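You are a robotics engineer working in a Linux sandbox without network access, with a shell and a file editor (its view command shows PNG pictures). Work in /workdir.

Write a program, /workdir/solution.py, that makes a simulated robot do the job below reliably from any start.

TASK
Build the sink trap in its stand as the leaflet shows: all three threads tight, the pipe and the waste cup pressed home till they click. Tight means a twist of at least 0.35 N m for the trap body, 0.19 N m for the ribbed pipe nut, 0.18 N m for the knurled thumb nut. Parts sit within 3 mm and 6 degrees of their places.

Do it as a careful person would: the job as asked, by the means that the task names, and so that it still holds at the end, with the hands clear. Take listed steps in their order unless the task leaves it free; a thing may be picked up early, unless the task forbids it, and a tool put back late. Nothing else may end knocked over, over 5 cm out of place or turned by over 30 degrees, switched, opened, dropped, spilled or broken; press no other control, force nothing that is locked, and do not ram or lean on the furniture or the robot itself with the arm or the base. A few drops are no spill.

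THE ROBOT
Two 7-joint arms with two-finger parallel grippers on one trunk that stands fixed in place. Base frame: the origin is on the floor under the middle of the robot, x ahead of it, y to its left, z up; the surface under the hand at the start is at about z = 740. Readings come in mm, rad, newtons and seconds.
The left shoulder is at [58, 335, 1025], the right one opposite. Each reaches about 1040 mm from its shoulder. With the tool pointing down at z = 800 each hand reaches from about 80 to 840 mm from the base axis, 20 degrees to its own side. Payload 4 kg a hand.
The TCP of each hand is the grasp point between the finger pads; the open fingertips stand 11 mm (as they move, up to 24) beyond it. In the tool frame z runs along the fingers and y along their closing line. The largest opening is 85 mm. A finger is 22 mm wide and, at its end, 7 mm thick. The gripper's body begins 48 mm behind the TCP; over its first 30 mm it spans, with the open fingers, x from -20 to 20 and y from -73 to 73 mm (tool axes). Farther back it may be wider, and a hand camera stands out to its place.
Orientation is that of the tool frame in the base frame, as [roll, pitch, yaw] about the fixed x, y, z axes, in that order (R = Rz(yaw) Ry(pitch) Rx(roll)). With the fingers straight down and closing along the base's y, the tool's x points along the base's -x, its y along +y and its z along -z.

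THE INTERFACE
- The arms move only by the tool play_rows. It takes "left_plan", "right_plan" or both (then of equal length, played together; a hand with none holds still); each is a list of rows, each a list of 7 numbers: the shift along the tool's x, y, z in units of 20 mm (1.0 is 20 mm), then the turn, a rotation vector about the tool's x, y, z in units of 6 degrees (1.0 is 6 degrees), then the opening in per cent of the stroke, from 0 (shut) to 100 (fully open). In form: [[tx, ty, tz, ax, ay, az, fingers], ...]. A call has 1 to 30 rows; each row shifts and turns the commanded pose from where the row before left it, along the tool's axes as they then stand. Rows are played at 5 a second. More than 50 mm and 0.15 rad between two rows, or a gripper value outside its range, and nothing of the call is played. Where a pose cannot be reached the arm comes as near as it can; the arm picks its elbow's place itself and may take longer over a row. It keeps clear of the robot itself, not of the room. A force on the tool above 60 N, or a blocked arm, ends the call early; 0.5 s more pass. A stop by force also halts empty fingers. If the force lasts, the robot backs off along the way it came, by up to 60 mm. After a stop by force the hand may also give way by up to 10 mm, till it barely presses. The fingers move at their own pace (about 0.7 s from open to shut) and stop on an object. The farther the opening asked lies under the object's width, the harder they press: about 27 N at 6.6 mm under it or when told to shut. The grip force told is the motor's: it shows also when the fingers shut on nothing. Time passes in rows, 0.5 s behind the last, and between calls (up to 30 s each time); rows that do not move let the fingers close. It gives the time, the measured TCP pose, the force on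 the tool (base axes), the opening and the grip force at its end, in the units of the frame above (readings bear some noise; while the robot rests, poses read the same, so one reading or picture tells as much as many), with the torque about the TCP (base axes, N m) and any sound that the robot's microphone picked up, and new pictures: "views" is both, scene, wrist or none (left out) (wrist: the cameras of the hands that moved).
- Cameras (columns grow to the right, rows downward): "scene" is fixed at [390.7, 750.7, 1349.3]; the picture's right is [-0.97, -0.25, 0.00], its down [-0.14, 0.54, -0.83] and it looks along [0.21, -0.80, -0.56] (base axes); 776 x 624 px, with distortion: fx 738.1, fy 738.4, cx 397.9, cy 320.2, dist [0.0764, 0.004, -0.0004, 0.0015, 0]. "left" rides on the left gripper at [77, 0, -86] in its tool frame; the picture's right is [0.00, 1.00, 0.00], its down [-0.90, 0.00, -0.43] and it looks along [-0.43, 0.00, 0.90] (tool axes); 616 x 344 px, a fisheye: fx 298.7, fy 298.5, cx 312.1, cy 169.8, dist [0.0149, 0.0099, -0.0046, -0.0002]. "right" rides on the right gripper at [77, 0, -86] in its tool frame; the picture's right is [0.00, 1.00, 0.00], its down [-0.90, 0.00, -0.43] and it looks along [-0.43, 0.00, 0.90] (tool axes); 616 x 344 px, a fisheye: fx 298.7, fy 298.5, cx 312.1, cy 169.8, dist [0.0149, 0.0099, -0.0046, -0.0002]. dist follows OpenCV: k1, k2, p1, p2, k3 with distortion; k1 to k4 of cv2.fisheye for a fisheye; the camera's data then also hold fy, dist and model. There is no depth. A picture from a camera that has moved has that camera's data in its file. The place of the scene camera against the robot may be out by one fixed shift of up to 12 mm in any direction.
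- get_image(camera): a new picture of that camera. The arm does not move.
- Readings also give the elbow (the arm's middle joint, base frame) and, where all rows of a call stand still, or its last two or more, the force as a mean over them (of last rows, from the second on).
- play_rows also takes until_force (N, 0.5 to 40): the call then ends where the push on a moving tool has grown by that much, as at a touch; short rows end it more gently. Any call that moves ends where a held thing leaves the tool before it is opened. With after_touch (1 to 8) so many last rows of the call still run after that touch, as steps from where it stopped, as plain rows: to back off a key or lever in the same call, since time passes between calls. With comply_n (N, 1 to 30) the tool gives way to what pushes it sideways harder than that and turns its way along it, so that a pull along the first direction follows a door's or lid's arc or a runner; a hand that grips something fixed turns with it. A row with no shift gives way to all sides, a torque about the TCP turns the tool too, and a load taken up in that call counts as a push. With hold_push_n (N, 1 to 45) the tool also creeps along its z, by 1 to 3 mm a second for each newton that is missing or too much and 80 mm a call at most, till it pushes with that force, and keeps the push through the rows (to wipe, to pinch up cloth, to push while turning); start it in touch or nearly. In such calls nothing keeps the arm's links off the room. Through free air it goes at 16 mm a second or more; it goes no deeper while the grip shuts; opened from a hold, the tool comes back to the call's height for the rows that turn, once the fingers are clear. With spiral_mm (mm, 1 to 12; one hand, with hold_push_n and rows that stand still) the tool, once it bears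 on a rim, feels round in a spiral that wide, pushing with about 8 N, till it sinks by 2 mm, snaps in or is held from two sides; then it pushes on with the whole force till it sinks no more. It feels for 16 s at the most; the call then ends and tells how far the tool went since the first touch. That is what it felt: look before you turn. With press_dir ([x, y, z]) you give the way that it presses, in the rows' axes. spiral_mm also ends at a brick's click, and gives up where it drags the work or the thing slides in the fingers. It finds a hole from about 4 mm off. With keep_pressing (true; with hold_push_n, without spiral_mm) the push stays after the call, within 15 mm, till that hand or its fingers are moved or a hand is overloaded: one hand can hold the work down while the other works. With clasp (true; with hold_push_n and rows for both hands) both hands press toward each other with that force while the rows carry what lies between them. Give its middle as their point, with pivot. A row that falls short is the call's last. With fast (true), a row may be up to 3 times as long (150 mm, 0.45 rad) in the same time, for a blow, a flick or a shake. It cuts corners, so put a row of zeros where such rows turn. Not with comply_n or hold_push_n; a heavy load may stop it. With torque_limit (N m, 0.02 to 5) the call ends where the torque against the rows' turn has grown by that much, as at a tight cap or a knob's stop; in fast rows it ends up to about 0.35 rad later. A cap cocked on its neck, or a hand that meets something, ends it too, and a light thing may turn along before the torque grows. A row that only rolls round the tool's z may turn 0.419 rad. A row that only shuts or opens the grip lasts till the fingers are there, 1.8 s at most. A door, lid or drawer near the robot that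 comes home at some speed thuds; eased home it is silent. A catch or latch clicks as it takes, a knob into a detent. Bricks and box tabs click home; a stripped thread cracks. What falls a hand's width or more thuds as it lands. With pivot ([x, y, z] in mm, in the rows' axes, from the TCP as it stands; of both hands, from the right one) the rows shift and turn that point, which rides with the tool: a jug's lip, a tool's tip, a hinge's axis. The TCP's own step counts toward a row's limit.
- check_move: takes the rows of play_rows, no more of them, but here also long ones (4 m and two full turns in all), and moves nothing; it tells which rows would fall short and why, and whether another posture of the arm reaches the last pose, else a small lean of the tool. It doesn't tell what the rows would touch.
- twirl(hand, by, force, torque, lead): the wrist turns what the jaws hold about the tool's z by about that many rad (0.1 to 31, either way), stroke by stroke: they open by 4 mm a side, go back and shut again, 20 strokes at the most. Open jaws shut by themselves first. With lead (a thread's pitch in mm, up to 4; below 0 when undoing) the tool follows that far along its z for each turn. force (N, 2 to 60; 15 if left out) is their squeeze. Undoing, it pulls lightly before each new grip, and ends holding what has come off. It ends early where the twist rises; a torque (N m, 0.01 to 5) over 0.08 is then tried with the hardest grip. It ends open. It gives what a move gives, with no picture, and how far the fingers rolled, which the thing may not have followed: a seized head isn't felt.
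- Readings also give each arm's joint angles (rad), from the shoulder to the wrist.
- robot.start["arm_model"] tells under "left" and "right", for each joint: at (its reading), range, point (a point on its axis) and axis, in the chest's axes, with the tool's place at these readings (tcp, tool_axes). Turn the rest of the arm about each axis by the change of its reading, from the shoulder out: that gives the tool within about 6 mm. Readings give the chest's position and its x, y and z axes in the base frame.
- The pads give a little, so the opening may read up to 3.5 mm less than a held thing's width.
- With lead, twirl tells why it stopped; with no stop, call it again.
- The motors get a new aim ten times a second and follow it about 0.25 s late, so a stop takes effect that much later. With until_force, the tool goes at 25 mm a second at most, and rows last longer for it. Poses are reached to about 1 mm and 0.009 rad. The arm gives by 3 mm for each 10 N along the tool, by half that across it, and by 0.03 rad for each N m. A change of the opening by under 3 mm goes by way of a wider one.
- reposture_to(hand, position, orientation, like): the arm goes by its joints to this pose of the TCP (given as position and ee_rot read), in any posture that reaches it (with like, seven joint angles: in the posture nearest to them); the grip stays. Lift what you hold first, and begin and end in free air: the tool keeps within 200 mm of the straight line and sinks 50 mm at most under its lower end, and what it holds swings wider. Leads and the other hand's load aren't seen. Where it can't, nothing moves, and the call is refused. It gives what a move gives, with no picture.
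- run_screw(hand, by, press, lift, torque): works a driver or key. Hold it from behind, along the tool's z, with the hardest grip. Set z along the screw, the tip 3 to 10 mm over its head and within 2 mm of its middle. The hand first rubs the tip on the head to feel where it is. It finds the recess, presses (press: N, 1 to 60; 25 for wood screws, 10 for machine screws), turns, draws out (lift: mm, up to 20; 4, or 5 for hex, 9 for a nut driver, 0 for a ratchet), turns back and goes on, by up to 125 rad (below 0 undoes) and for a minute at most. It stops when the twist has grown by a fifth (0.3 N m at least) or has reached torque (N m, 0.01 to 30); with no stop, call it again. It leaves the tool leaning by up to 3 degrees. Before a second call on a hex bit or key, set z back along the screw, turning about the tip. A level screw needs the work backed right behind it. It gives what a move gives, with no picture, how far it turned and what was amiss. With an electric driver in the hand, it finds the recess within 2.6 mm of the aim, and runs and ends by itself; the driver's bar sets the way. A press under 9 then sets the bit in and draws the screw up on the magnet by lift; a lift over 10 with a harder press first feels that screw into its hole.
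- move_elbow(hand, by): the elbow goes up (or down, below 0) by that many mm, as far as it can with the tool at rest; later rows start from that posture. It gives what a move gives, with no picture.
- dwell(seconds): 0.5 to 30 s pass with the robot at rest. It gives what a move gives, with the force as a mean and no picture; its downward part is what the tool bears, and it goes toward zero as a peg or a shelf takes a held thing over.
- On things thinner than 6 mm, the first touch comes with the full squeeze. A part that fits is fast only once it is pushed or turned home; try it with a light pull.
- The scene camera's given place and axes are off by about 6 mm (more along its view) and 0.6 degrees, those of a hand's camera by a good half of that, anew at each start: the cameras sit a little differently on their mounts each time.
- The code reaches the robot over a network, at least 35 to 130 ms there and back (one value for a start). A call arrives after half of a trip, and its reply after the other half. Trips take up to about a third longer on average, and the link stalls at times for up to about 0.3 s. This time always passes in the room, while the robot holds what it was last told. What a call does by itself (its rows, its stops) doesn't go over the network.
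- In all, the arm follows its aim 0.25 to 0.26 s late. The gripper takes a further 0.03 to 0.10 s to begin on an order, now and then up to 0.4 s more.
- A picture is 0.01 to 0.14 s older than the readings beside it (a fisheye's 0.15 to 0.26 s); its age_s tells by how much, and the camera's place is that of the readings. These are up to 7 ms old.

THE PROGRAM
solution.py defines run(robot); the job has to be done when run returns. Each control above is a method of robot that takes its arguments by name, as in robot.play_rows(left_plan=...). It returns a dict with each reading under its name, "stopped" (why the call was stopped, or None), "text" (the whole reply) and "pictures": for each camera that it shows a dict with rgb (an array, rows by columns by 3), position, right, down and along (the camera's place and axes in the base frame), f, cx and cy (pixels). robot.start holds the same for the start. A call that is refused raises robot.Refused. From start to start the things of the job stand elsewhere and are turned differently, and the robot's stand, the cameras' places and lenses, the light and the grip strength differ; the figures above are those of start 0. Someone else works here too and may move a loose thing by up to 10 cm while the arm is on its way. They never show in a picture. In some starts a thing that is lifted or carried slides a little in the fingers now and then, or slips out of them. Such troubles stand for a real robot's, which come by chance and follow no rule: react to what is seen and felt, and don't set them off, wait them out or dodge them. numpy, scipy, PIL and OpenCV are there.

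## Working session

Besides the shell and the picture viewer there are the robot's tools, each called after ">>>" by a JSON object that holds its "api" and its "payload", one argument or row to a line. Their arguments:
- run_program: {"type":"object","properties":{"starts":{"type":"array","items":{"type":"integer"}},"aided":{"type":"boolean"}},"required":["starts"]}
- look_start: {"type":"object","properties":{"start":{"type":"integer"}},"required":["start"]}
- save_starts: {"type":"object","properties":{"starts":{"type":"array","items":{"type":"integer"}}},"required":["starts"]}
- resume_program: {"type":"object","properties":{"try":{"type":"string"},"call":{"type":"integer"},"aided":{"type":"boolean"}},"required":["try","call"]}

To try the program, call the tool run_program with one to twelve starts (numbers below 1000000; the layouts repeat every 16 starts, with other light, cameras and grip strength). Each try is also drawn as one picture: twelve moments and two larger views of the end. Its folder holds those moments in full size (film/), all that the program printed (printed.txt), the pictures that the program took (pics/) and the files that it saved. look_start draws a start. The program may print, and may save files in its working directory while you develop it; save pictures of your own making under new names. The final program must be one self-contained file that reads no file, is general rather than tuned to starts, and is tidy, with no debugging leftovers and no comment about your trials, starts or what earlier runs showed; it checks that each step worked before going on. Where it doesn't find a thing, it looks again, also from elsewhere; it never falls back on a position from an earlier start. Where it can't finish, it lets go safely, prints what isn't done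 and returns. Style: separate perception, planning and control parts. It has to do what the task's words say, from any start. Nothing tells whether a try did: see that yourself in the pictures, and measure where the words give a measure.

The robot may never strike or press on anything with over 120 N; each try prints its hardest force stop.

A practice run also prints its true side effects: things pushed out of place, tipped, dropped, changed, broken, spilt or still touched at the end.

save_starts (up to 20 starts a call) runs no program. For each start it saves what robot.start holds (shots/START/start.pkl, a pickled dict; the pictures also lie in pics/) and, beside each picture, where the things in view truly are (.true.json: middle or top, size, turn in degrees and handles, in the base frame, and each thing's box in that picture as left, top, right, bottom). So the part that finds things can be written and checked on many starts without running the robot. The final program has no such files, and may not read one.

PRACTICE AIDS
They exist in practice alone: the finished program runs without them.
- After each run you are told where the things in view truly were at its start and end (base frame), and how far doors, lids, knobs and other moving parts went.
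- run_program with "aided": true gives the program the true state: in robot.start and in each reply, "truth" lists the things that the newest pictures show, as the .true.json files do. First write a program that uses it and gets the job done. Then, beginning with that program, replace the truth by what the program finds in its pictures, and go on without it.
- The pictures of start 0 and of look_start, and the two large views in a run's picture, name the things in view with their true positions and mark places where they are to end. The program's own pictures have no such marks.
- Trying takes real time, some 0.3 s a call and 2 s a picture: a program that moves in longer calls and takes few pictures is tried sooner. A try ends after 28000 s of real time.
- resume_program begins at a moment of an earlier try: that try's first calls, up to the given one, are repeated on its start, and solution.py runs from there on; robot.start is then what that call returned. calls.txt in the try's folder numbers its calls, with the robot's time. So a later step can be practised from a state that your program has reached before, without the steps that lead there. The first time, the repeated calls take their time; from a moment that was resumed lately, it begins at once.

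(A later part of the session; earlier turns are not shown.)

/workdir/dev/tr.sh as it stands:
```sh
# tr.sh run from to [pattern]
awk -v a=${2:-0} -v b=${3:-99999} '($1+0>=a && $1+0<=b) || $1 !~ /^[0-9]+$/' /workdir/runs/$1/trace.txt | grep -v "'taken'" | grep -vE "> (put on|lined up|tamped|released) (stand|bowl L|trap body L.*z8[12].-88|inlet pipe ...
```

```bash
cd /workdir && for s in 16 23 19 18; do echo "=== $s"; W=220 sh dev/tr.sh 034_start$s 0 9999 | awk '/put on the sink gasket/{p=1} /put on the waste flange/{if(p&&!/Not done/)exit} p'; done
```

```text
=== 16
 847 #457 == put on the sink gasket
 847 #457 grasp sink gasket ('right', P([650.9 -310.1 776.1] y-180 l[0. -0.]), 0, np.float64(73.4))
 853 #461 again sink gasket L([651.2 -310.3 754.3] t0.6 y0) a1874 s0.96 e0.76
 853 #461 > close sink gasket L([651.1 -310.3 754.] t0.0 y0) err [1.1 -0.3 0.2] T(650 -310 z754-758 t0 y-90)
 867 #471 gripped sink gasket 27.4 24.1 [-0.8 0.4 -0.9] [0.1 0.5 3.]
 868 #472 > lifted sink gasket L([650.4 -309.1 789.4] t0.2 y0) err [1.4 -0.1 -0.4] T(649 -309 z789-794 t0 y-90)
 871 #474 in hand sink gasket [0. 0.7 -0.2] [0. -0.2 -0.] edges 0.68 -> 0.68
 871 #474 upright waste cup [-0.3 -1.1 -0.1] yaw 0.0 edges 0.71/224
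 871 #474 > tower waste cup L([563.6 -0.7 927.] t0.0 y30) err [1.6 -0.7 0.2] T(562 0 z927-975 t0 y137)
 877 #479 > lined up sink gasket L([563.2 -0.5 982.1] t0.2 y-150) err [1.2 -0.5 0.3] T(562 0 z982-987 t0 y-60)
 881 #483 > released sink gasket L([563.6 -0.7 967.] t0.0 y0) err [22.6 -59.7 79.2] T(541 59 z861-920 t137 y92)
 885 #484 ! ['heard: thud']
 890 #488 closed 57.0 [-0.1 0.2 -0.5] 0.0
 892 #490 > centred sink gasket L([563.6 -0.7 967.] t0.0 y0) err [-29.4 -107.7 220.2] T(593 107 z747-751 t180 y-151)
 892 #490 > centred waste cup L([563.6 -0.7 927.] t0.0 y30) err [1.6 -0.7 0.2] T(562 0 z927-975 t0 y137)
 904 #497 closed 57.1 [0.3 0.3 0.] 0.1
 906 #499 > centred sink gasket L([563.6 -0.7 967.] t0.0 y0) err [-29.4 -107.7 220.2] T(593 107 z747-751 t180 y-151)
 906 #499 > centred waste cup L([563.6 -0.7 927.] t0.0 y30) err [1.6 -0.7 0.2] T(562 0 z927-975 t0 y137)
 907 #501 seal sink gasket seated 0.60 [0.3 0.5 -2.8] t3.2 best 0.60 [0.3 0.5 -2.8] t3.2
 907 #501 > put on sink gasket L([563.6 -0.7 967.] t0.0 y0) err [-29.4 -107.7 220.2] T(593 107 z747-751 t180 y-151)
=== 23
 774 #425 == put on the sink gasket
 774 #425 grasp sink gasket ('right', P([650.5 -308.7 776.] y-180 l[0. -0.]), 0, np.float64(73.4))
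 779 #429 again sink gasket L([650.5 -308.7 754.6] t1.6 y0) a1902 s0.96 e0.75
 779 #429 > close sink gasket L([650.3 -308.7 754.] t0.0 y-0) err [0.3 1.3 0.2] T(650 -310 z754-758 t0 y-90)
 792 #437 ! ['stopped in row 6 (right hand): the held thing left the tool; the commanded pose is now the measured one']
 792 #437 PRINT While trying to put on the sink gasket: a move was stopped: stopped in row 6 (right hand): the held thing left the tool; the commanded pose is now the measured one.
 800 #443 == put on the sink gasket
 800 #443 grasp sink gasket ('right', P([650.3 -308.7 776.1] y-180 l[0. -0.]), 0, np.float64(73.4))
 805 #447 again sink gasket L([647.5 -304.2 756.2] t8.2 y-0) a957 s0.49 e0.39
 812 #451 found sink gasket L([644.9 -302.5 754.7] t14.5 y0) a1812 s0.93 e0.76
 812 #451 > located sink gasket L([644.9 -302.5 754.7] t14.5 y0) err [0.9 1.1 0.9] T(644 -303 z745-767 t14 y-77)
 812 #451 grasp sink gasket ('right', P([644.8 -296.9 776.1] y-180 l[0. -15.]), 0, np.float64(73.4))
 817 #455 again sink gasket L([644.7 -302.2 754.4] t14.9 y0) a1879 s0.96 e0.77
 817 #455 > close sink gasket L([644.7 -302.2 754.4] t14.9 y0) err [0.7 1.4 0.6] T(644 -303 z745-767 t14 y-77)
 828 #461 gripped sink gasket 8.7 30.7 [-1.2 0.2 0.5] [0.1 1.4 0.]
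 830 #463 PRINT While trying to put on the sink gasket: the sink gasket was not gripped well.
 838 #469 == put on the sink gasket
 838 #469 grasp sink gasket ('right', P([644.4 -296.2 776.9] y-180 l[1. -15.]), 0, np.float64(73.4))
 843 #473 again sink gasket L([645.9 -310.6 757.3] t19.8 y1) a-521 s-0.26 e0.16
 850 #477 found sink gasket L([643.3 -322.3 753.2] t11.9 y0) a1733 s0.89 e0.74
 850 #477 > located sink gasket L([643.3 -322.3 753.2] t11.9 y0) err [0.4 0.2 0.4] T(643 -323 z746-764 t12 y-78)
 850 #477 grasp sink gasket ('right', P([643.8 -327.1 775.9] y-180 l[-1. 12.]), 0, np.float64(73.4))
 855 #481 again sink gasket L([644. -322.2 753.5] t11.0 y0) a1834 s0.93 e0.70
 855 #481 > close sink gasket L([644. -322.2 753.5] t11.0 y0) err [1. 0.3 0.7] T(643 -323 z746-764 t12 y-78)
 868 #489 gripped sink gasket 0.0 22.6 [-0.4 -0.3 0.6] [0.7 -0.2 -0.3]
 870 #491 PRINT While trying to put on the sink gasket: the sink gasket was not gripped well.
 878 #497 == put on the sink gasket
 878 #497 grasp sink gasket ('right', P([643.6 -326.6 776.4] y-180 l[1. 11.]), 0, np.float64(73.4))
 883 #501 again sink gasket L([643.8 -326.7 751.8] t9.8 y0) a1862 s0.95 e0.68
 883 #501 > close sink gasket L([643.8 -326.7 751.8] t9.8 y0) err [-0.2 0.9 0.1] T(644 -328 z746-762 t10 y-80)
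 892 #506 ! ['stopped in row 6 (right hand): the held thing left the tool; the commanded pose is now the measured one']
 892 #506 PRINT While trying to put on the sink gasket: a move was stopped: stopped in row 6 (right hand): the held thing left the tool; the commanded pose is now the measured one.
 901 #512 == take the hands clear
 901 #512 PRINT Not done: put on the sink gasket; put on the waste flange; put on the thumb nut; tighten the thumb nut; turn the outlet along the stand; press the snaps home
=== 19
 704 #350 == put on the sink gasket
 704 #350 grasp sink gasket ('right', P([648.9 -358.5 776.1] y-180 l[0. -0.]), 0, np.float64(73.4))
 710 #354 again sink gasket L([648.7 -358.5 754.] t1.5 y0) a1863 s0.95 e0.73
 710 #354 > close sink gasket L([648.6 -358.5 754.] t0.0 y-0) err [-1.4 1.5 0.2] T(650 -360 z754-758 t0 y-90)
 721 #360 gripped sink gasket 26.7 42.1 [-0.4 0.1 0.3] [0.1 -0.3 -0.3]
 722 #361 > lifted sink gasket L([649.7 -359.1 787.] t0.1 y0) err [-1.3 -0.1 1.2] T(651 -359 z785-791 t2 y-90)
 726 #363 in hand sink gasket [2.5 -1.3 -0.7] [-0.2 1. -0.] edges 0.52 -> 0.74
 726 #363 upright waste cup [0.3 0.3 -0.1] yaw 0.0 edges 0.70/217
 726 #363 > tower waste cup L([393.8 -1.4 920.] t0.0 y45) err [-1.2 1.6 0.2] T(395 -3 z920-968 t0 y-87)
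 729 #365 > lined up sink gasket L([393.7 -1. 975.5] t0.2 y-135) err [-0.3 2. 1.8] T(394 -3 z972-980 t2 y-45)
 730 #366 ! ['stopped in row 2 (right hand): the held thing left the tool; the commanded pose is now the measured one']
 730 #366 PRINT While trying to put on the sink gasket: the sink gasket left the fingers.
 735 #369 ! ['heard: thud']
 738 #370 ! ['heard: thud']
 740 #372 == put on the sink gasket
 761 #385 found sink gasket None
 781 #398 found sink gasket None
 781 #398 > located sink gasket None err T(330 143 z0-4 t0 y116)
 781 #398 PRINT While trying to put on the sink gasket: the sink gasket is nowhere to be seen.
 788 #403 == put on the sink gasket
 800 #410 elbow right [191.7 -511.5 1381.9] [-49.5 177.8 54.6]
 805 #414 elbow left [280.4 398.5 1375.3] [-118.2 -123.7 51.8]
 814 #418 found sink gasket None
 834 #431 found sink gasket None
 834 #431 > located sink gasket None err T(330 143 z0-4 t0 y116)
 834 #431 PRINT While trying to put on the sink gasket: the sink gasket is nowhere to be seen.
 841 #436 == put on the sink gasket
 856 #446 elbow right [280.6 -394.2 1376.2] [-115.1 121.4 50.]
 864 #450 found sink gasket None
 885 #463 found sink gasket None
 885 #463 > located sink gasket None err T(330 143 z0-4 t0 y116)
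 885 #463 PRINT While trying to put on the sink gasket: the sink gasket is nowhere to be seen.
 892 #468 == take the hands clear
 892 #468 PRINT Not done: put on the sink gasket; put on the waste flange; put on the thumb nut; tighten the thumb nut; turn the outlet along the stand; press the snaps home
=== 18
 841 #448 == put on the sink gasket
 841 #448 grasp sink gasket ('right', P([651.1 -260.2 776.1] y-180 l[0. -0.]), 0, np.float64(73.4))
 846 #452 again sink gasket L([651.2 -260.2 754.3] t1.1 y-0) a1911 s0.97 e0.70
 846 #452 > close sink gasket L([651.1 -260.2 754.] t0.0 y0) err [1.1 -0.2 0.2] T(650 -260 z754-758 t0 y-90)
 858 #459 gripped sink gasket 26.7 37.8 [0. -0.6 0.3] [-0.4 -1. -0.4]
 859 #460 > lifted sink gasket L([651.7 -259.7 789.3] t0.2 y0) err [0.7 0.3 -0.5] T(651 -260 z789-795 t1 y-90)
 862 #462 in hand sink gasket [-0. 0.9 -0.3] [-0.1 -0.3 -0.] edges 0.73 -> 0.73
 862 #462 upright waste cup [0. -0.7 -0.2] yaw -0.0 edges 0.63/223
 862 #462 > tower waste cup L([562.2 -0.6 927.] t0.0 y-30) err [1.2 -0.6 0.2] T(561 0 z927-975 t0 y158)
 868 #467 > lined up sink gasket L([562.4 -0.1 982.7] t0.0 y-150) err [1.4 -0.1 -0.1] T(561 0 z982-988 t1 y-60)
 869 #468 ! ['stopped in row 2 (right hand): the held thing left the tool; the commanded pose is now the measured one']
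 869 #468 PRINT While trying to put on the sink gasket: the sink gasket left the fingers.
 878 #474 == put on the sink gasket
 891 #481 elbow right [210.9 -531.9 1364.1] [-66.6 198.8 72.8]
 902 #488 found sink gasket None
 922 #501 found sink gasket None
 922 #501 > located sink gasket None err T(544 94 z742-780 t24 y-41)
 922 #501 PRINT While trying to put on the sink gasket: the sink gasket is nowhere to be seen.
 928 #506 == put on the sink gasket
 942 #516 elbow left [286.3 395. 1372.3] [-118.4 -123.5 53.]
 944 #517 elbow right [286.4 -396.2 1375.7] [-119.1 124.3 53.]
 953 #521 found sink gasket None
 972 #534 found sink gasket None
 972 #534 > located sink gasket None err T(544 94 z742-780 t24 y-41)
 972 #534 PRINT While trying to put on the sink gasket: the sink gasket is nowhere to be seen.
 979 #539 == put on the sink gasket
1000 #552 found sink gasket None
1020 #565 found sink gasket None
1020 #565 > located sink gasket None err T(544 94 z742-780 t24 y-41)
1020 #565 PRINT While trying to put on the sink gasket: the sink gasket is nowhere to be seen.
1026 #570 == take the hands clear
1026 #570 PRINT Not done: put on the sink gasket; put on the waste flange; put on the thumb nut; tighten the thumb nut; turn the outlet along the stand; press the snaps home
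```

```bash
cd /workdir && cat src/f_find.py
```

```text
# ---------------------------------------------------------------- perception: finding things on the table

def table_grid(low, high, step, z):
    xs, ys = (np.arange(a, b, step) for a, b in zip(low, high))
    return np.stack(np.broadcast_arrays(xs[:, None], ys, z), -1).astype(float)


def seen_as(views, colour, points):
    """From -1 to 1: whether the views show that colour at these points."""
    votes = sum(view.sample(view.likeness(colour), view.project(points), False) for view in views)
    return np.clip(votes, -1, 1)


def find_room(views):
    """Places the board and the leaflet, and takes the cameras' mounts roughly from the board's edges."""
    grid = table_grid((250, -750), (1050, 750), 2.5, Room.BOARD_Z)
    size = tuple(int(n) for n in Room.BOARD[::-1] * 2 / 2.5)
    cover = cv2.boxFilter(seen_as(views, "green", grid), -1, size, borderType=cv2.BORDER_CONSTANT)
    if cover.max() < 0.3:
        raise Trouble("the drying board is not in sight")
    rough = Place(np.array([*grid[np.unravel_index(cover.argmax(), cover.shape)][:2], Room.TABLE_Z]))
    fits = [fit_edges([view for view in views if view.mount is mount], DRYING_BOARD, rough,
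                      (3, 3, 0.5, 0.05, 0.05, 0.1), mount=mount) for mount in {view.mount for view in views}]
    middle = np.mean([fit.place.p for fit in fits], 0)
    return Room(middle[:2], find_leaflet(views, middle))


def refit_room(views, room):
    board = Place(np.array([*room.middle, Room.TABLE_Z]))
    return replace(room, middle=fit_edges(views, DRYING_BOARD, board, (2, 2, 0.5, 0.05, 0.05, 0.1)).place.p[:2])


def fit_mount(views, room, seal, place, others):
    """Fits a camera's mount to its pictures of a seal. Returns the seal's place, or None if they do not agree."""
    mount, near = views[0].mount, neighbours(seal, place, others)
    before, place = mount.error, room.rest(seal, np.eye(3), place.p)
    for _ in range(2):
        place = fit_edges(views, seal, place, (3, 3, 0.3, 0.3, 0.3, 0.01), near, mount=mount).place
    scores = [fit_edges([view], seal, place, [0.1] * 6, near, search=False).edges for view in views]
    trace("  mount", before, mount.error, place.p, np.array(scores))  #dev
    if sorted(scores)[1] > 0.45:
        return place
    mount.set(before)
    return None


def find_leaflet(views, board):
    """The leaflet's sheet: pale just inside its lower edges, and not so just outside."""
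    across, up = np.linspace(-200, 200, 21), np.linspace(10, 70, 7)
    inside = [(6, y, 0) for y in across] + [(x, y, 0) for x in up for y in (-206, 206)]
    outside = [(-4, y, 7) for y in across] + [(x, y, 0) for x in up for y in (-216, 216)]
    places = [Place(board + (x, y, 0), turn(UP * yaw) @ turn([0, -60, 0]))
              for x in range(170, 205, 5) for y in range(-200, 201, 5) for yaw in range(-6, 7, 2)]
    pale = seen_as(views, "pale", np.array([from_frame(place, inside + outside) for place in places]))
    return places[np.argmax(pale @ np.repeat([1, -1], len(inside)))]


class Evidence:
    """What some views say about where each colour is, leaving out all that is known to be something else."""

    def __init__(self, views, room, known=()):
        self.views, self.room, self.open, self.made = views, room, [], {}
        for view in views:
            sheet = np.abs(view.on_plane(room.leaflet)[..., :2] - room.LEAFLET.middle[:2])
            bare = room.on_table(view.on_plane(Place(UP * room.TABLE_Z)), 8)
            bare &= ~(sheet < room.LEAFLET.half[:2] + 6).all(-1)
            bare = cv2.resize(bare.astype(np.uint8), tuple(view.size), interpolation=cv2.INTER_NEAREST)
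            for part, place in known:
                bare &= view.outline(part, place) == 0
            self.open.append(bare)

    def maps(self, colour):
        if colour not in self.made:
            self.made[colour] = [np.minimum(view.likeness(colour), bare) for view, bare in zip(self.views, self.open)]
        return self.made[colour]

    def heat(self, colour, grid):
        """How well the views agree that something of this colour is just over the ground."""
        ground, layers = self.room.ground(grid), []
        for rise in (3, 12, 24):
            points = np.dstack([grid[..., :2], ground + rise])
            seen = np.array([view.sample(image, view.project(points))
                             for view, image in zip(self.views, self.maps(colour))])
            layers.append(np.where(seen < 0, 2 * seen, seen).sum(0) / (np.abs(seen).sum(0) + 1))
        return cv2.GaussianBlur(np.max(layers, 0), (0, 0), 0.6)

    def match(self, part, turns, spot, radius):
        """For each way the part may be turned: the best place near the spot and the area (mm2) that it explains."""
        shifts = table_grid((-radius,) * 2, (radius + 1,) * 2, 2.0, 0).reshape(-1, 3)
        shifts = shifts[np.linalg.norm(shifts, axis=1) <= radius]
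        maps, results = self.maps(part.colour), []
        for R in turns:
            place, total = self.room.rest(part, R, spot), np.zeros(len(shifts))
            for view, image in zip(self.views, maps):
                middle = part.middle(place)
                pixel = view.project(middle)
                if (pixel < -20).any() or (pixel > view.size + 20).any():
                    continue
                mask = view.outline(part, place)
                x, y, w, h = cv2.boundingRect(mask)
                moves = view.project(middle + shifts) - pixel
                pad = int(np.abs(moves).max()) + 2
                if w and h:
                    window = cv2.warpAffine(image, np.float32([[1, 0, pad - x], [0, 1, pad - y]]),
                                            (w + 2 * pad, h + 2 * pad))
                    sums = cv2.matchTemplate(window, mask[y:y + h, x:x + w].astype(np.float32), cv2.TM_CCORR)
                    total += view.sample(sums, moves + pad) * pixel_size(view, middle) ** 2
            results.append((total.max(), self.room.rest(part, R, spot + shifts[total.argmax()])))
        return sorted(results, key=lambda result: -result[0])

    def cover(self, part, place):
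        """The area that the part explains there, and what share of its outline that is."""
        area = whole = 0.0
        for view, image, bare in zip(self.views, self.maps(part.colour), self.open):
            mask = view.outline(part, place) > 0
            area += image[mask].sum() * pixel_size(view, place.p) ** 2
            whole += (view.usable * bare)[mask].sum() * pixel_size(view, place.p) ** 2
        return area, area / max(whole, 200)


def pixel_size(view, point):
    return np.linalg.norm(point - view.camera.p) / view.focal[0]


def resting_turns(part):
    """The ways in which a part can lie on the table."""
    if part is STAND:
        return [turn(UP * yaw) for yaw in range(0, 180, 12)]
    if part.is_seal:
        return [np.eye(3)]
    rolls = [turn(UP * roll) for roll in (range(0, 360, 30) if part is BODY else [0])]
    turns = [turn([0, tilt, 0]) @ roll for tilt in (0, 180) for roll in rolls]
    tilt = LYING.get(part, 90)
    sides = [turn(UP * roll) for roll in ((75, 180, 285) if part is BODY else [0])]
    return turns + [turn(UP * yaw) @ turn([0, tilt, 0]) @ side for yaw in range(0, 360, 24) for side in sides]


@dataclass
class Sighting:
    place: Place
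    area: float
    share: float
    edges: float

    @property
    def sure(self):
        return self.edges > 0.52 and self.share > 0.15

    @property
    def worth(self):
        return max(self.area, 0) * (0.25 + self.edges)


def settle(evidence, part, place, others=()):
    """Fits a part closely from a rough place."""
    tilt = 2 if part is STAND else 7
    spread = (2.5, 2.5, 2.5, tilt, tilt, 0.1 if part.round else 8)
    fit = fit_edges(evidence.views, part, place, spread, others)
    if part is PIPE and band_darkness(evidence.views, part.flipped(fit.place)) > band_darkness(evidence.views, fit.place):
        fit = fit_edges(evidence.views, part, part.flipped(fit.place), spread, others)
    return Sighting(fit.place, *evidence.cover(part, fit.place), fit.edges)


def band_darkness(views, place):
    """How much darker the pipe is where its black band should be than to both sides of that."""
    (radius, low), (_, high) = PIPE.pieces[0].band
    out, total = heading(np.arange(0, 360, 10)), 0.0
    points = from_frame(place, out[:, None] * radius + UP * np.linspace(low - 5, high + 5, 17)[:, None])
    for view in views:
        pixels = view.project(points[(unit(view.camera.p - points[:, 8]) * (out @ place.R.T)).sum(1) > 0.35])
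        if len(pixels):
            light = view.sample(view.tints[2], pixels)[view.sample(view.usable, pixels, False).all(1)]
            total += (np.minimum(light[:, :4].max(1), light[:, -4:].max(1)) - light[:, 4:-4].min(1)).sum()
    return total


def best_sighting(evidence, part, matches, others=(), tries=3):
    """The best of the closely fitted matches, trying some that differ in how the part lies."""
    tried = []
    for area, place in matches:
        if len(tried) < tries and area > 0.6 * matches[0][0] and all(
                angle_between(place.axis, other.axis) > 40 for other in tried):
            tried.append(place)
    return max((settle(evidence, part, place, others) for place in tried or [matches[0][1]]),
               key=lambda sighting: sighting.worth)


def find_alike(evidence, parts, colour, grid):
    """Finds parts of one colour within a grid on the table; those not seen are left out."""
    heat, blobs = evidence.heat(colour, grid) * evidence.room.on_table(grid, 15), []
    while len(blobs) < len(parts) + 3 and heat.max() > (0.25 if colour == "pale" else 0.0):
        spot = grid[np.unravel_index(heat.argmax(), heat.shape)]
        matches = {part: evidence.match(part, resting_turns(part), spot, int(part.span)) for part in parts}
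        likeliest = max(parts, key=lambda part: matches[part][0][0])
        area, place = matches[likeliest][0]
        blobs.append({part: best_sighting(evidence, part, rough) for part, rough in matches.items()
                      if rough[0][0] > max(0.7 * area, 50)})
        skin = (from_frame(place, likeliest.skin) - grid[0, 0])[:, 1::-1] / (grid[1, 0, 0] - grid[0, 0, 0])
        taken = cv2.fillConvexPoly(np.zeros(heat.shape, np.uint8), cv2.convexHull(np.int32(skin)), 1)
        heat[(cv2.dilate(taken, np.ones((7, 7))) > 0) | (np.linalg.norm(grid - spot, axis=-1) < 12)] = -1
    worth = np.array([[blob[part].worth if part in blob else 0 for blob in blobs] for part in parts])
    return {parts[i]: blobs[k][parts[i]]
            for i, k in zip(*linear_sum_assignment(np.sqrt(worth), maximize=True)) if worth[i, k] > 0}


def find_parts(views, room, parts, known=()):
    """Finds these parts anywhere on the table, the large ones first so that they explain their pixels."""
    grid, found = table_grid(room.middle + room.TABLE[0], room.middle + room.TABLE[1], 4.0, 0), {}
    for colour in ("pale", "brown", "blue", "red", "black"):
        alike = [part for part in parts if colour == ("pale" if part.colour in ("white", "grey") else part.colour)]
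        if alike:
            evidence = Evidence(views, room, [*known, *found.items()])
            seen = find_alike(evidence, alike, colour, grid)
            for part in alike: trace("  found", part.name, seen.get(part))  #dev
            found.update({part: sighting.place for part, sighting in seen.items() if sighting.sure})
    return found


def find_again(views, room, part, place, others):
    """The part's exact place if it is still about there, else None. One that stands flat is set on the ground."""
    evidence, near = Evidence(views, room, others), neighbours(part, place, others)
    guesses = [place, part.flipped(place)] if part is PIPE_NUT else [place]
    seen = max((settle(evidence, part, guess, near) for guess in guesses), key=lambda sighting: sighting.edges)
    trace("  again", part.name, seen)  #dev
    if min(seen.edges, fit_edges(views[-1:], part, seen.place, [0.3] * 6, near, search=False).edges) < 0.4:
        return None
    level = swing(seen.place.axis, UP if seen.place.tilt < 90 else -UP)
    flat = room.rest(part, level @ seen.place.R, part.middle(seen.place))
    if angle_between(flat.axis, seen.place.axis) < 4 and np.linalg.norm(flat.p - seen.place.p) < 3:
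        fit = fit_edges(views, part, flat, (2, 2, 0.2, 0.2, 0.2, 0.1 if part.round else 2), near, search=False)
        if fit.edges > seen.edges - 0.04:
            return fit.place
    return seen.place


def neighbours(part, place, others):
    return [(other, where) for other, where in others
            if np.linalg.norm(other.middle(where) - part.middle(place)) < other.span + part.span + 30]


def find_upright(view, part, place, others):
    """The exact place of a part that stands upright at a known height, or None if it is not about there."""
    fit = fit_edges([view], part, place, (3, 3, 0.3, 0.3, 0.3, 0.1 if part.round else 5), others)
    trace("  upright", part.name, fit.place.p - place.p, "yaw %.1f edges %.2f/%.0f" % (wrap(fit.place.yaw - place.yaw), fit.edges, fit.length))  #dev
    return fit.place if fit.edges > 0.36 else None


def better(fit, rivals, by):
    """The fit, unless a rival is clearly better."""
    rival = max(rivals, key=lambda other: other.edges)
    return rival if rival.edges > fit.edges + by else fit


def find_seal(view, seal, seat, rim, others):
    """Where a seal lies that was let go over a tube: on its seat, or caught on the rim by one side; else None."""
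    rise = min((rim - seat.p[2]) / 2, 0.28 * seal.radius)
    tilt = np.degrees(np.arcsin(rise / seal.radius))
    guesses = [Place(seat.p + heading(low) * 2 + UP * (rim - rise - seat.p[2]), turn(heading(low + 90) * tilt))
               for low in np.arange(0, 360, 60)]
    seated, *caught = (fit_edges([view], seal, guess, (1.5, 1.5, 1.5, 3, 3, 0.1), others) for guess in [seat, *guesses])
    fit = better(seated, caught, by=0.04)
    trace("  seal", seal.name, "seated %.2f" % seated.edges, seated.place.p - seat.p, "t%.1f" % seated.place.tilt, "best %.2f" % fit.edges, fit.place.p - seat.p, "t%.1f" % fit.place.tilt)  #dev
    return fit.place if fit.edges > 0.5 else None


def find_in_hand(view, part, hold):
    """Where a held part really is in the tool's frame, or None if it is not seen there."""
    def fit_from(guess):
        spread = (0.45, 0.4, 0.6 if part.is_seal else 1.5, 0.7, 3, 0.1 if part.round else 3)
        return fit_edges([view], shape, carried_by(view.tool, guess), spread, axes=view.tool.R)

    shape = part
    if part.is_seal:
        shape = replace(part, pieces=(Squashed(part.pieces[0], SQUASHED),))
        across = unit(np.cross([0, 1, 0], hold.axis))
        hold = Place(hold.p, np.array([across, np.cross(hold.axis, across), hold.axis]).T)
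    fit = fit_from(hold)
    first = fit.edges  #dev
    if fit.edges < 0.62:
        fit = better(fit, [fit_from(guess) for guess in slid(part, hold, view.tool)], by=0.07)
    trace("  in hand", part.name, relative_to(view.tool, fit.place).p - hold.p, np.degrees(Rotation.from_matrix(relative_to(view.tool, fit.place).R @ hold.R.T).as_rotvec()), "edges %.2f -> %.2f" % (first, fit.edges))  #dev
    return relative_to(view.tool, fit.place) if fit.edges > 0.36 else None


def slid(part, hold, tool):
    """Ways in which a part may have sunk, tipped or moved across between the fingers."""
    down, pads = unit(-UP @ tool.R * (1, 0, 1)), np.array([0, 0, 9.0])
    return [*(hold.turned(turn([0, tip, 0]), pads).moved(down * drop)
              for drop in ((0,) if part.is_seal else (0, 4, 9)) for tip in (0, -8, 8, -18, 18)),
            *(hold.moved([x, 0, 0]) for x in (-6, -3, 3, 6))]
```

```bash
cd /workdir && for s in 29 17 20; do echo "=== $s"; W=200 sh dev/tr.sh 034_start$s 0 9999 | grep -vE "elbow|> (centred|tamped) inlet" | awk '/== put on the pipe seal/{p=1} /== put on the pipe nut/{if(p)exit} p' | head -60; done
```

```text
=== 29
 399 #210 == put on the pipe seal
 399 #210 grasp pipe seal ('right', P([695.9 -139.2 779.] y-180 l[-2. 1.]), 0, np.float64(54.8))
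 407 #215 again pipe seal L([695.1 -139. 752.9] t0.5 y0) a816 s0.90 e0.70
 407 #215 > close pipe seal L([695.6 -139.1 754.] t0.0 y0) err [0.6 0.9 -0.] T(695 -140 z754-760 t0 y-90)
 416 #220 gripped pipe seal 18.0 30.0 [-0. 1.1 0.3] [0. -0.5 -0.1]
 417 #221 > lifted pipe seal L([696.6 -138.6 789.5] t0.4 y0) err [0.6 0.4 0.5] T(696 -139 z789-796 t0 y-90)
 420 #223 in hand pipe seal [0.1 -0.4 0.2] [-0. -0.8 -0.] edges 0.73 -> 0.73
 420 #223 upright inlet pipe [1.2 0.8 -0.] yaw -0.0 edges 0.56/137
 420 #223 > tower inlet pipe L([528.4 68.1 865.5] t0.0 y-30) err [1.4 1.1 0.5] T(527 67 z865-943 t0 y-54)
 423 #226 > lined up pipe seal L([528.7 68.4 950.1] t0.2 y-135) err [0.7 0.3 -0.9] T(528 68 z950-957 t0 y-45)
 429 #232 > released pipe seal L([528.4 68.1 889.] t0.0 y0) err [-1.6 -1.9 -48.] T(530 70 z926-955 t34 y-43)
 430 #234 seal pipe seal seated 0.50 [-1.1 -1.3 0.3] t0.1 best 0.65 [0.6 2. 47.6] t17.0
 440 #240 closed 38.7 [0.8 -0.2 -0.2] 0.5
 442 #242 > centred pipe seal L([528.4 68.1 889.] t0.0 y0) err [-0.6 -0.9 -49.] T(529 69 z927-955 t30 y-42)
 452 #248 tamp pipe seal 32.4 [0.1 0.3 1.3] 33.3
 452 #249 > tamped pipe seal L([528.4 68.1 889.] t0.0 y0) err [-6.6 -0.9 -46.] T(535 69 z915-961 t56 y-58)
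 454 #251 seal pipe seal seated 0.49 [-1.4 1.5 -0.2] t0.7 best 0.49 [-1.4 1.5 -0.2] t0.7
 457 #253 seal pipe seal seated 0.51 [-2.7 0.3 -0.2] t0.6 best 0.51 [-2.7 0.3 -0.2] t0.6
 470 #261 closed 38.4 [0. 0.4 -0.3] 0.2
 472 #263 > centred pipe seal L([528.4 68.1 889.] t0.0 y0) err [-6.6 -0.9 -46.] T(535 69 z915-961 t53 y-59)
 480 #269 tamp pipe seal 36.8 [0. -0.9 1.8] 33.8
 480 #270 > tamped pipe seal L([528.4 68.1 889.] t0.0 y0) err [-6.6 -0.9 -46.] T(535 69 z914-961 t56 y-61)
 482 #272 seal pipe seal seated 0.38 [-0.6 1.3 -0.2] t0.7 best 0.38 [-0.6 1.3 -0.2] t0.7
 485 #274 seal pipe seal seated 0.46 [-2.1 0.7 -0.2] t0.9 best 0.46 [-2.1 0.7 -0.2] t0.9
 491 #276 seal pipe seal seated 0.37 [-1.2 -1. 0.4] t0.1 best 0.37 [-1.2 -1. 0.4] t0.1
 491 #276 PRINT While trying to put on the pipe seal: the pipe seal is not on the trap.
 501 #282 == put on the pipe seal
 521 #295 found pipe seal None
 541 #308 found pipe seal None
 541 #308 > located pipe seal None err T(535 69 z914-961 t56 y-61)
 541 #308 PRINT While trying to put on the pipe seal: the pipe seal is nowhere to be seen.
 548 #313 == put on the pipe seal
 570 #327 found pipe seal None
 590 #340 found pipe seal None
 590 #340 > located pipe seal None err T(535 69 z914-961 t56 y-61)
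 590 #340 PRINT While trying to put on the pipe seal: the pipe seal is nowhere to be seen.
 597 #345 == put on the pipe seal
 622 #360 found pipe seal None
 642 #373 found pipe seal None
 642 #373 > located pipe seal None err T(535 69 z914-961 t56 y-61)
 642 #373 PRINT While trying to put on the pipe seal: the pipe seal is nowhere to be seen.
 648 #378 == take the hands clear
 648 #378 PRINT Not done: put on the pipe seal; put on the pipe nut; tighten the pipe nut; put on the waste cup; put on the sink gasket; put on the waste flange; put on the thumb nut; tighten the thum
=== 17
 453 #248 == put on the pipe seal
 453 #248 grasp pipe seal ('right', P([742.6 -90.1 778.5] y-195 l[4. -2.]), 6, np.float64(54.8))
 461 #253 again pipe seal L([744.5 -90.3 756.2] t1.4 y0) a659 s0.80 e0.66
 461 #253 > close pipe seal L([743.7 -90. 754.] t0.0 y0) err [-1.3 0. 0.] T(745 -90 z754-760 t0 y-90)
 475 #262 gripped pipe seal 7.3 23.1 [0.2 0.3 0.9] [-0.6 0. 0.4]
 478 #264 PRINT While trying to put on the pipe seal: the pipe seal was not gripped well.
 487 #270 == put on the pipe seal
 487 #270 grasp pipe seal ('right', P([742.6 -89.7 779.9] y-195 l[3. -1.]), 3, np.float64(54.8))
 492 #274 again pipe seal L([745.8 -82.8 755.] t2.0 y-0) a-329 s-0.39 e0.30
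 499 #278 found pipe seal L([747.1 -76.4 751.3] t13.8 y-0) a745 s0.84 e0.80
 499 #278 > located pipe seal L([747.1 -76.4 751.3] t13.8 y-0) err [-0.8 -0.6 -0.8] T(748 -75 z746-763 t15 y-82)
 499 #278 grasp pipe seal ('left', P([752.2 -72.9 777.] y150 l[7. -18.]), 9, np.float64(54.8))
 508 #283 again pipe seal L([747.3 -76.7 751.8] t14.3 y-0) a744 s0.93 e0.77
 508 #283 > close pipe seal L([747.3 -76.7 751.8] t14.3 y-0) err [-0.6 -0.9 -0.3] T(748 -75 z746-763 t15 y-82)
 520 #290 ! ['stopped in row 6 (left hand): the held thing left the tool; the commanded pose is now the measured one']
 520 #290 PRINT While trying to put on the pipe seal: a move was stopped: stopped in row 6 (left hand): the held thing left the tool; the commanded pose is now the measured one.
 530 #296 == put on the pipe seal
 530 #297 grasp pipe seal ('left', P([750.3 -74.1 776.8] y120 l[4. -25.]), 13, np.float64(54.8))
 536 #301 again pipe seal L([750.6 -84.8 750.8] t24.8 y0) a-647 s-0.74 e0.20
 543 #305 found pipe seal L([736. -54.8 746.3] t0.8 y-0) a650 s0.86 e0.85
 543 #305 > located pipe seal L([736. -54.8 746.3] t0.8 y-0) err [-1. -0.8 -0.7] T(737 -54 z747-753 t0 y-83)
 543 #305 grasp pipe seal None
 548 #306 grasp pipe seal None
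 548 #306 PRINT While trying to put on the pipe seal: the pipe seal cannot be gripped where it lies.
 556 #311 == put on the pipe seal
 556 #311 grasp pipe seal None
 556 #311 grasp pipe seal None
 556 #311 PRINT While trying to put on the pipe seal: the pipe seal cannot be gripped where it lies.
 565 #316 == take the hands clear
 565 #316 PRINT Not done: put on the pipe seal; put on the pipe nut; tighten the pipe nut; put on the waste cup; put on the sink gasket; put on the waste flange; put on the thumb nut; tighten the thum
=== 20
 574 #308 == put on the pipe seal
 574 #308 grasp pipe seal ('right', P([693.7 -185.6 777.9] y-180 l[-3. 0.]), 0, np.float64(54.8))
 583 #313 again pipe seal L([692.5 -184.3 753.1] t0.7 y-0) a834 s0.91 e0.66
 583 #313 > close pipe seal L([692.9 -184.4 754.] t0.0 y-0) err [-0.1 -1.4 -0.] T(693 -183 z754-760 t0 y-91)
 595 #321 gripped pipe seal 17.9 43.4 [0.7 0.6 0.3] [-0.2 -0.4 1.7]
 596 #322 > lifted pipe seal L([692.7 -183.7 788.1] t0.1 y-0) err [-1.3 0.3 0.1] T(694 -184 z788-795 t2 y-91)
 599 #324 in hand pipe seal [0. 0.7 0.1] [0. -0.5 -0.] edges 0.74 -> 0.74
 599 #324 upright inlet pipe [-0.1 -0.5 -0.] yaw -0.0 edges 0.57/144
 599 #324 > tower inlet pipe L([560.1 -1.7 865.5] t0.0 y-15) err [0.1 -1.7 0.5] T(560 0 z865-943 t0 y-169)
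 600 #325 > lined up pipe seal L([560.3 -1.6 950.3] t0.2 y-150) err [-0.7 -0.6 -0.7] T(561 -1 z950-958 t2 y-61)
 605 #330 > released pipe seal L([560.1 -1.7 889.] t0.0 y0) err [-0.9 0.3 -48.] T(561 -2 z929-951 t25 y-63)
 606 #332 seal pipe seal seated 0.47 [-0.5 -1.2 -0.1] t0.8 best 0.61 [0.6 -1.7 48.7] t16.5
 615 #339 closed 38.3 [-0.1 -0.6 -0.8] 0.0
 617 #341 > centred pipe seal L([560.1 -1.7 889.] t0.0 y0) err [-0.9 0.3 -48.] T(561 -2 z929-951 t25 y-63)
 625 #347 tamp pipe seal 39.4 [0.4 -0.3 1.1] 33.1
 626 #348 > tamped pipe seal L([560.1 -1.7 889.] t0.0 y0) err [-0.9 0.3 -48.] T(561 -2 z928-951 t25 y-63)
 627 #350 seal pipe seal seated 0.38 [-1.2 0.5 0.2] t0.6 best 0.57 [0.5 -1.2 48.6] t17.1
 637 #358 closed 38.5 [0.4 0.1 0.1] 0.1
 639 #360 > centred pipe seal L([560.1 -1.7 889.] t0.0 y0) err [-0.9 0.3 -48.] T(561 -2 z928-951 t25 y-63)
 647 #366 tamp pipe seal 39.2 [-0.5 1.2 0.6] 33.8
 648 #367 > tamped pipe seal L([560.1 -1.7 889.] t0.0 y0) err [-0.9 -0.7 -48.] T(561 -1 z928-951 t26 y-63)
 649 #369 seal pipe seal seated 0.34 [-1.2 0.3 0.] t0.7 best 0.70 [-0.1 0. 46.9] t23.5
 660 #376 closed 38.8 [0.8 0.1 -0.9] 0.5
 662 #378 > centred pipe seal L([560.1 -1.7 889.] t0.0 y0) err [-0.9 -0.7 -48.] T(561 -1 z929-951 t25 y-63)
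 669 #384 tamp pipe seal 44.6 [-0.1 0.9 1.3] 33.9
 670 #385 > tamped pipe seal L([560.1 -1.7 889.] t0.0 y0) err [-0.9 -0.7 -48.] T(561 -1 z928-951 t25 y-62)
 671 #387 seal pipe seal seated 0.39 [0.1 -0.4 -0.2] t1.1 best 0.73 [0.4 -0.1 47.1] t23.5
 680 #392 closed 38.6 [0.1 -0.1 -0.7] 0.2
 682 #394 > centred pipe seal L([560.1 -1.7 889.] t0.0 y0) err [-0.9 0.3 -48.] T(561 -2 z927-953 t28 y-61)
 691 #400 tamp pipe seal 39.6 [-0.1 0. 0.9] 33.5
 692 #401 > tamped pipe seal L([560.1 -1.7 889.] t0.0 y0) err [-0.9 1.3 -48.] T(561 -3 z923-956 t34 y-52)
 693 #403 seal pipe seal seated 0.41 [-2.3 0.4 0.3] t0.1 best 0.46 [0.5 -3. 47.4] t18.3
 696 #405 seal pipe seal seated 0.49 [0.7 1.3 -0.2] t0.5 best 0.49 [0.7 1.3 -0.2] t0.5
 702 #407 seal pipe seal seated 0.45 [-0.4 1.3 0.2] t0.2 best 0.64 [0.2 -2.5 48.1] t15.2
 709 #411 closed 38.2 [0.1 0.4 0.3] 0.1
 711 #413 > centred pipe seal L([560.1 -1.7 889.] t0.0 y0) err [-0.9 0.3 -48.] T(561 -2 z925-954 t29 y-55)
 718 #418 tamp pipe seal 42.4 [0.7 0.3 2.] 33.2
 719 #419 > tamped pipe seal L([560.1 -1.7 889.] t0.0 y0) err [-0.9 1.3 -48.] T(561 -3 z923-956 t33 y-52)
 720 #421 seal pipe seal seated 0.38 [-1.1 0.3 0.1] t0.1 best 0.51 [0.2 -2.6 47.6] t17.3
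 729 #427 closed 38.4 [-0.4 0.3 -0.4] 0.0
 731 #429 > centred pipe seal L([560.1 -1.7 889.] t0.0 y0) err [-0.9 1.3 -48.] T(561 -3 z923-956 t32 y-53)
 737 #433 tamp pipe seal 36.8 [-0.1 -0.5 1.5] 33.4
 738 #434 > tamped pipe seal L([560.1 -1.7 889.] t0.0 y0) err [-0.9 1.3 -47.] T(561 -3 z922-956 t35 y-53)
 738 #434 PRINT While trying to put on the pipe seal: the pipe seal does not lie flat.
 748 #440 == put on the pipe seal
 751 #442 seal pipe seal seated 0.46 [0.3 -0.3 -0.1] t0.9 best 0.46 [0.3 -0.3 -0.1] t0.9
 754 #444 seal pipe seal seated 0.51 [0.4 0. -0.1] t1.1 best 0.51 [0.4 0. -0.1] t1.1
 754 #444 > put on pipe seal L([560.1 -1.7 889.] t0.0 y0) err [-0.9 1.3 -47.] T(561 -3 z922-956 t35 y-53)
```

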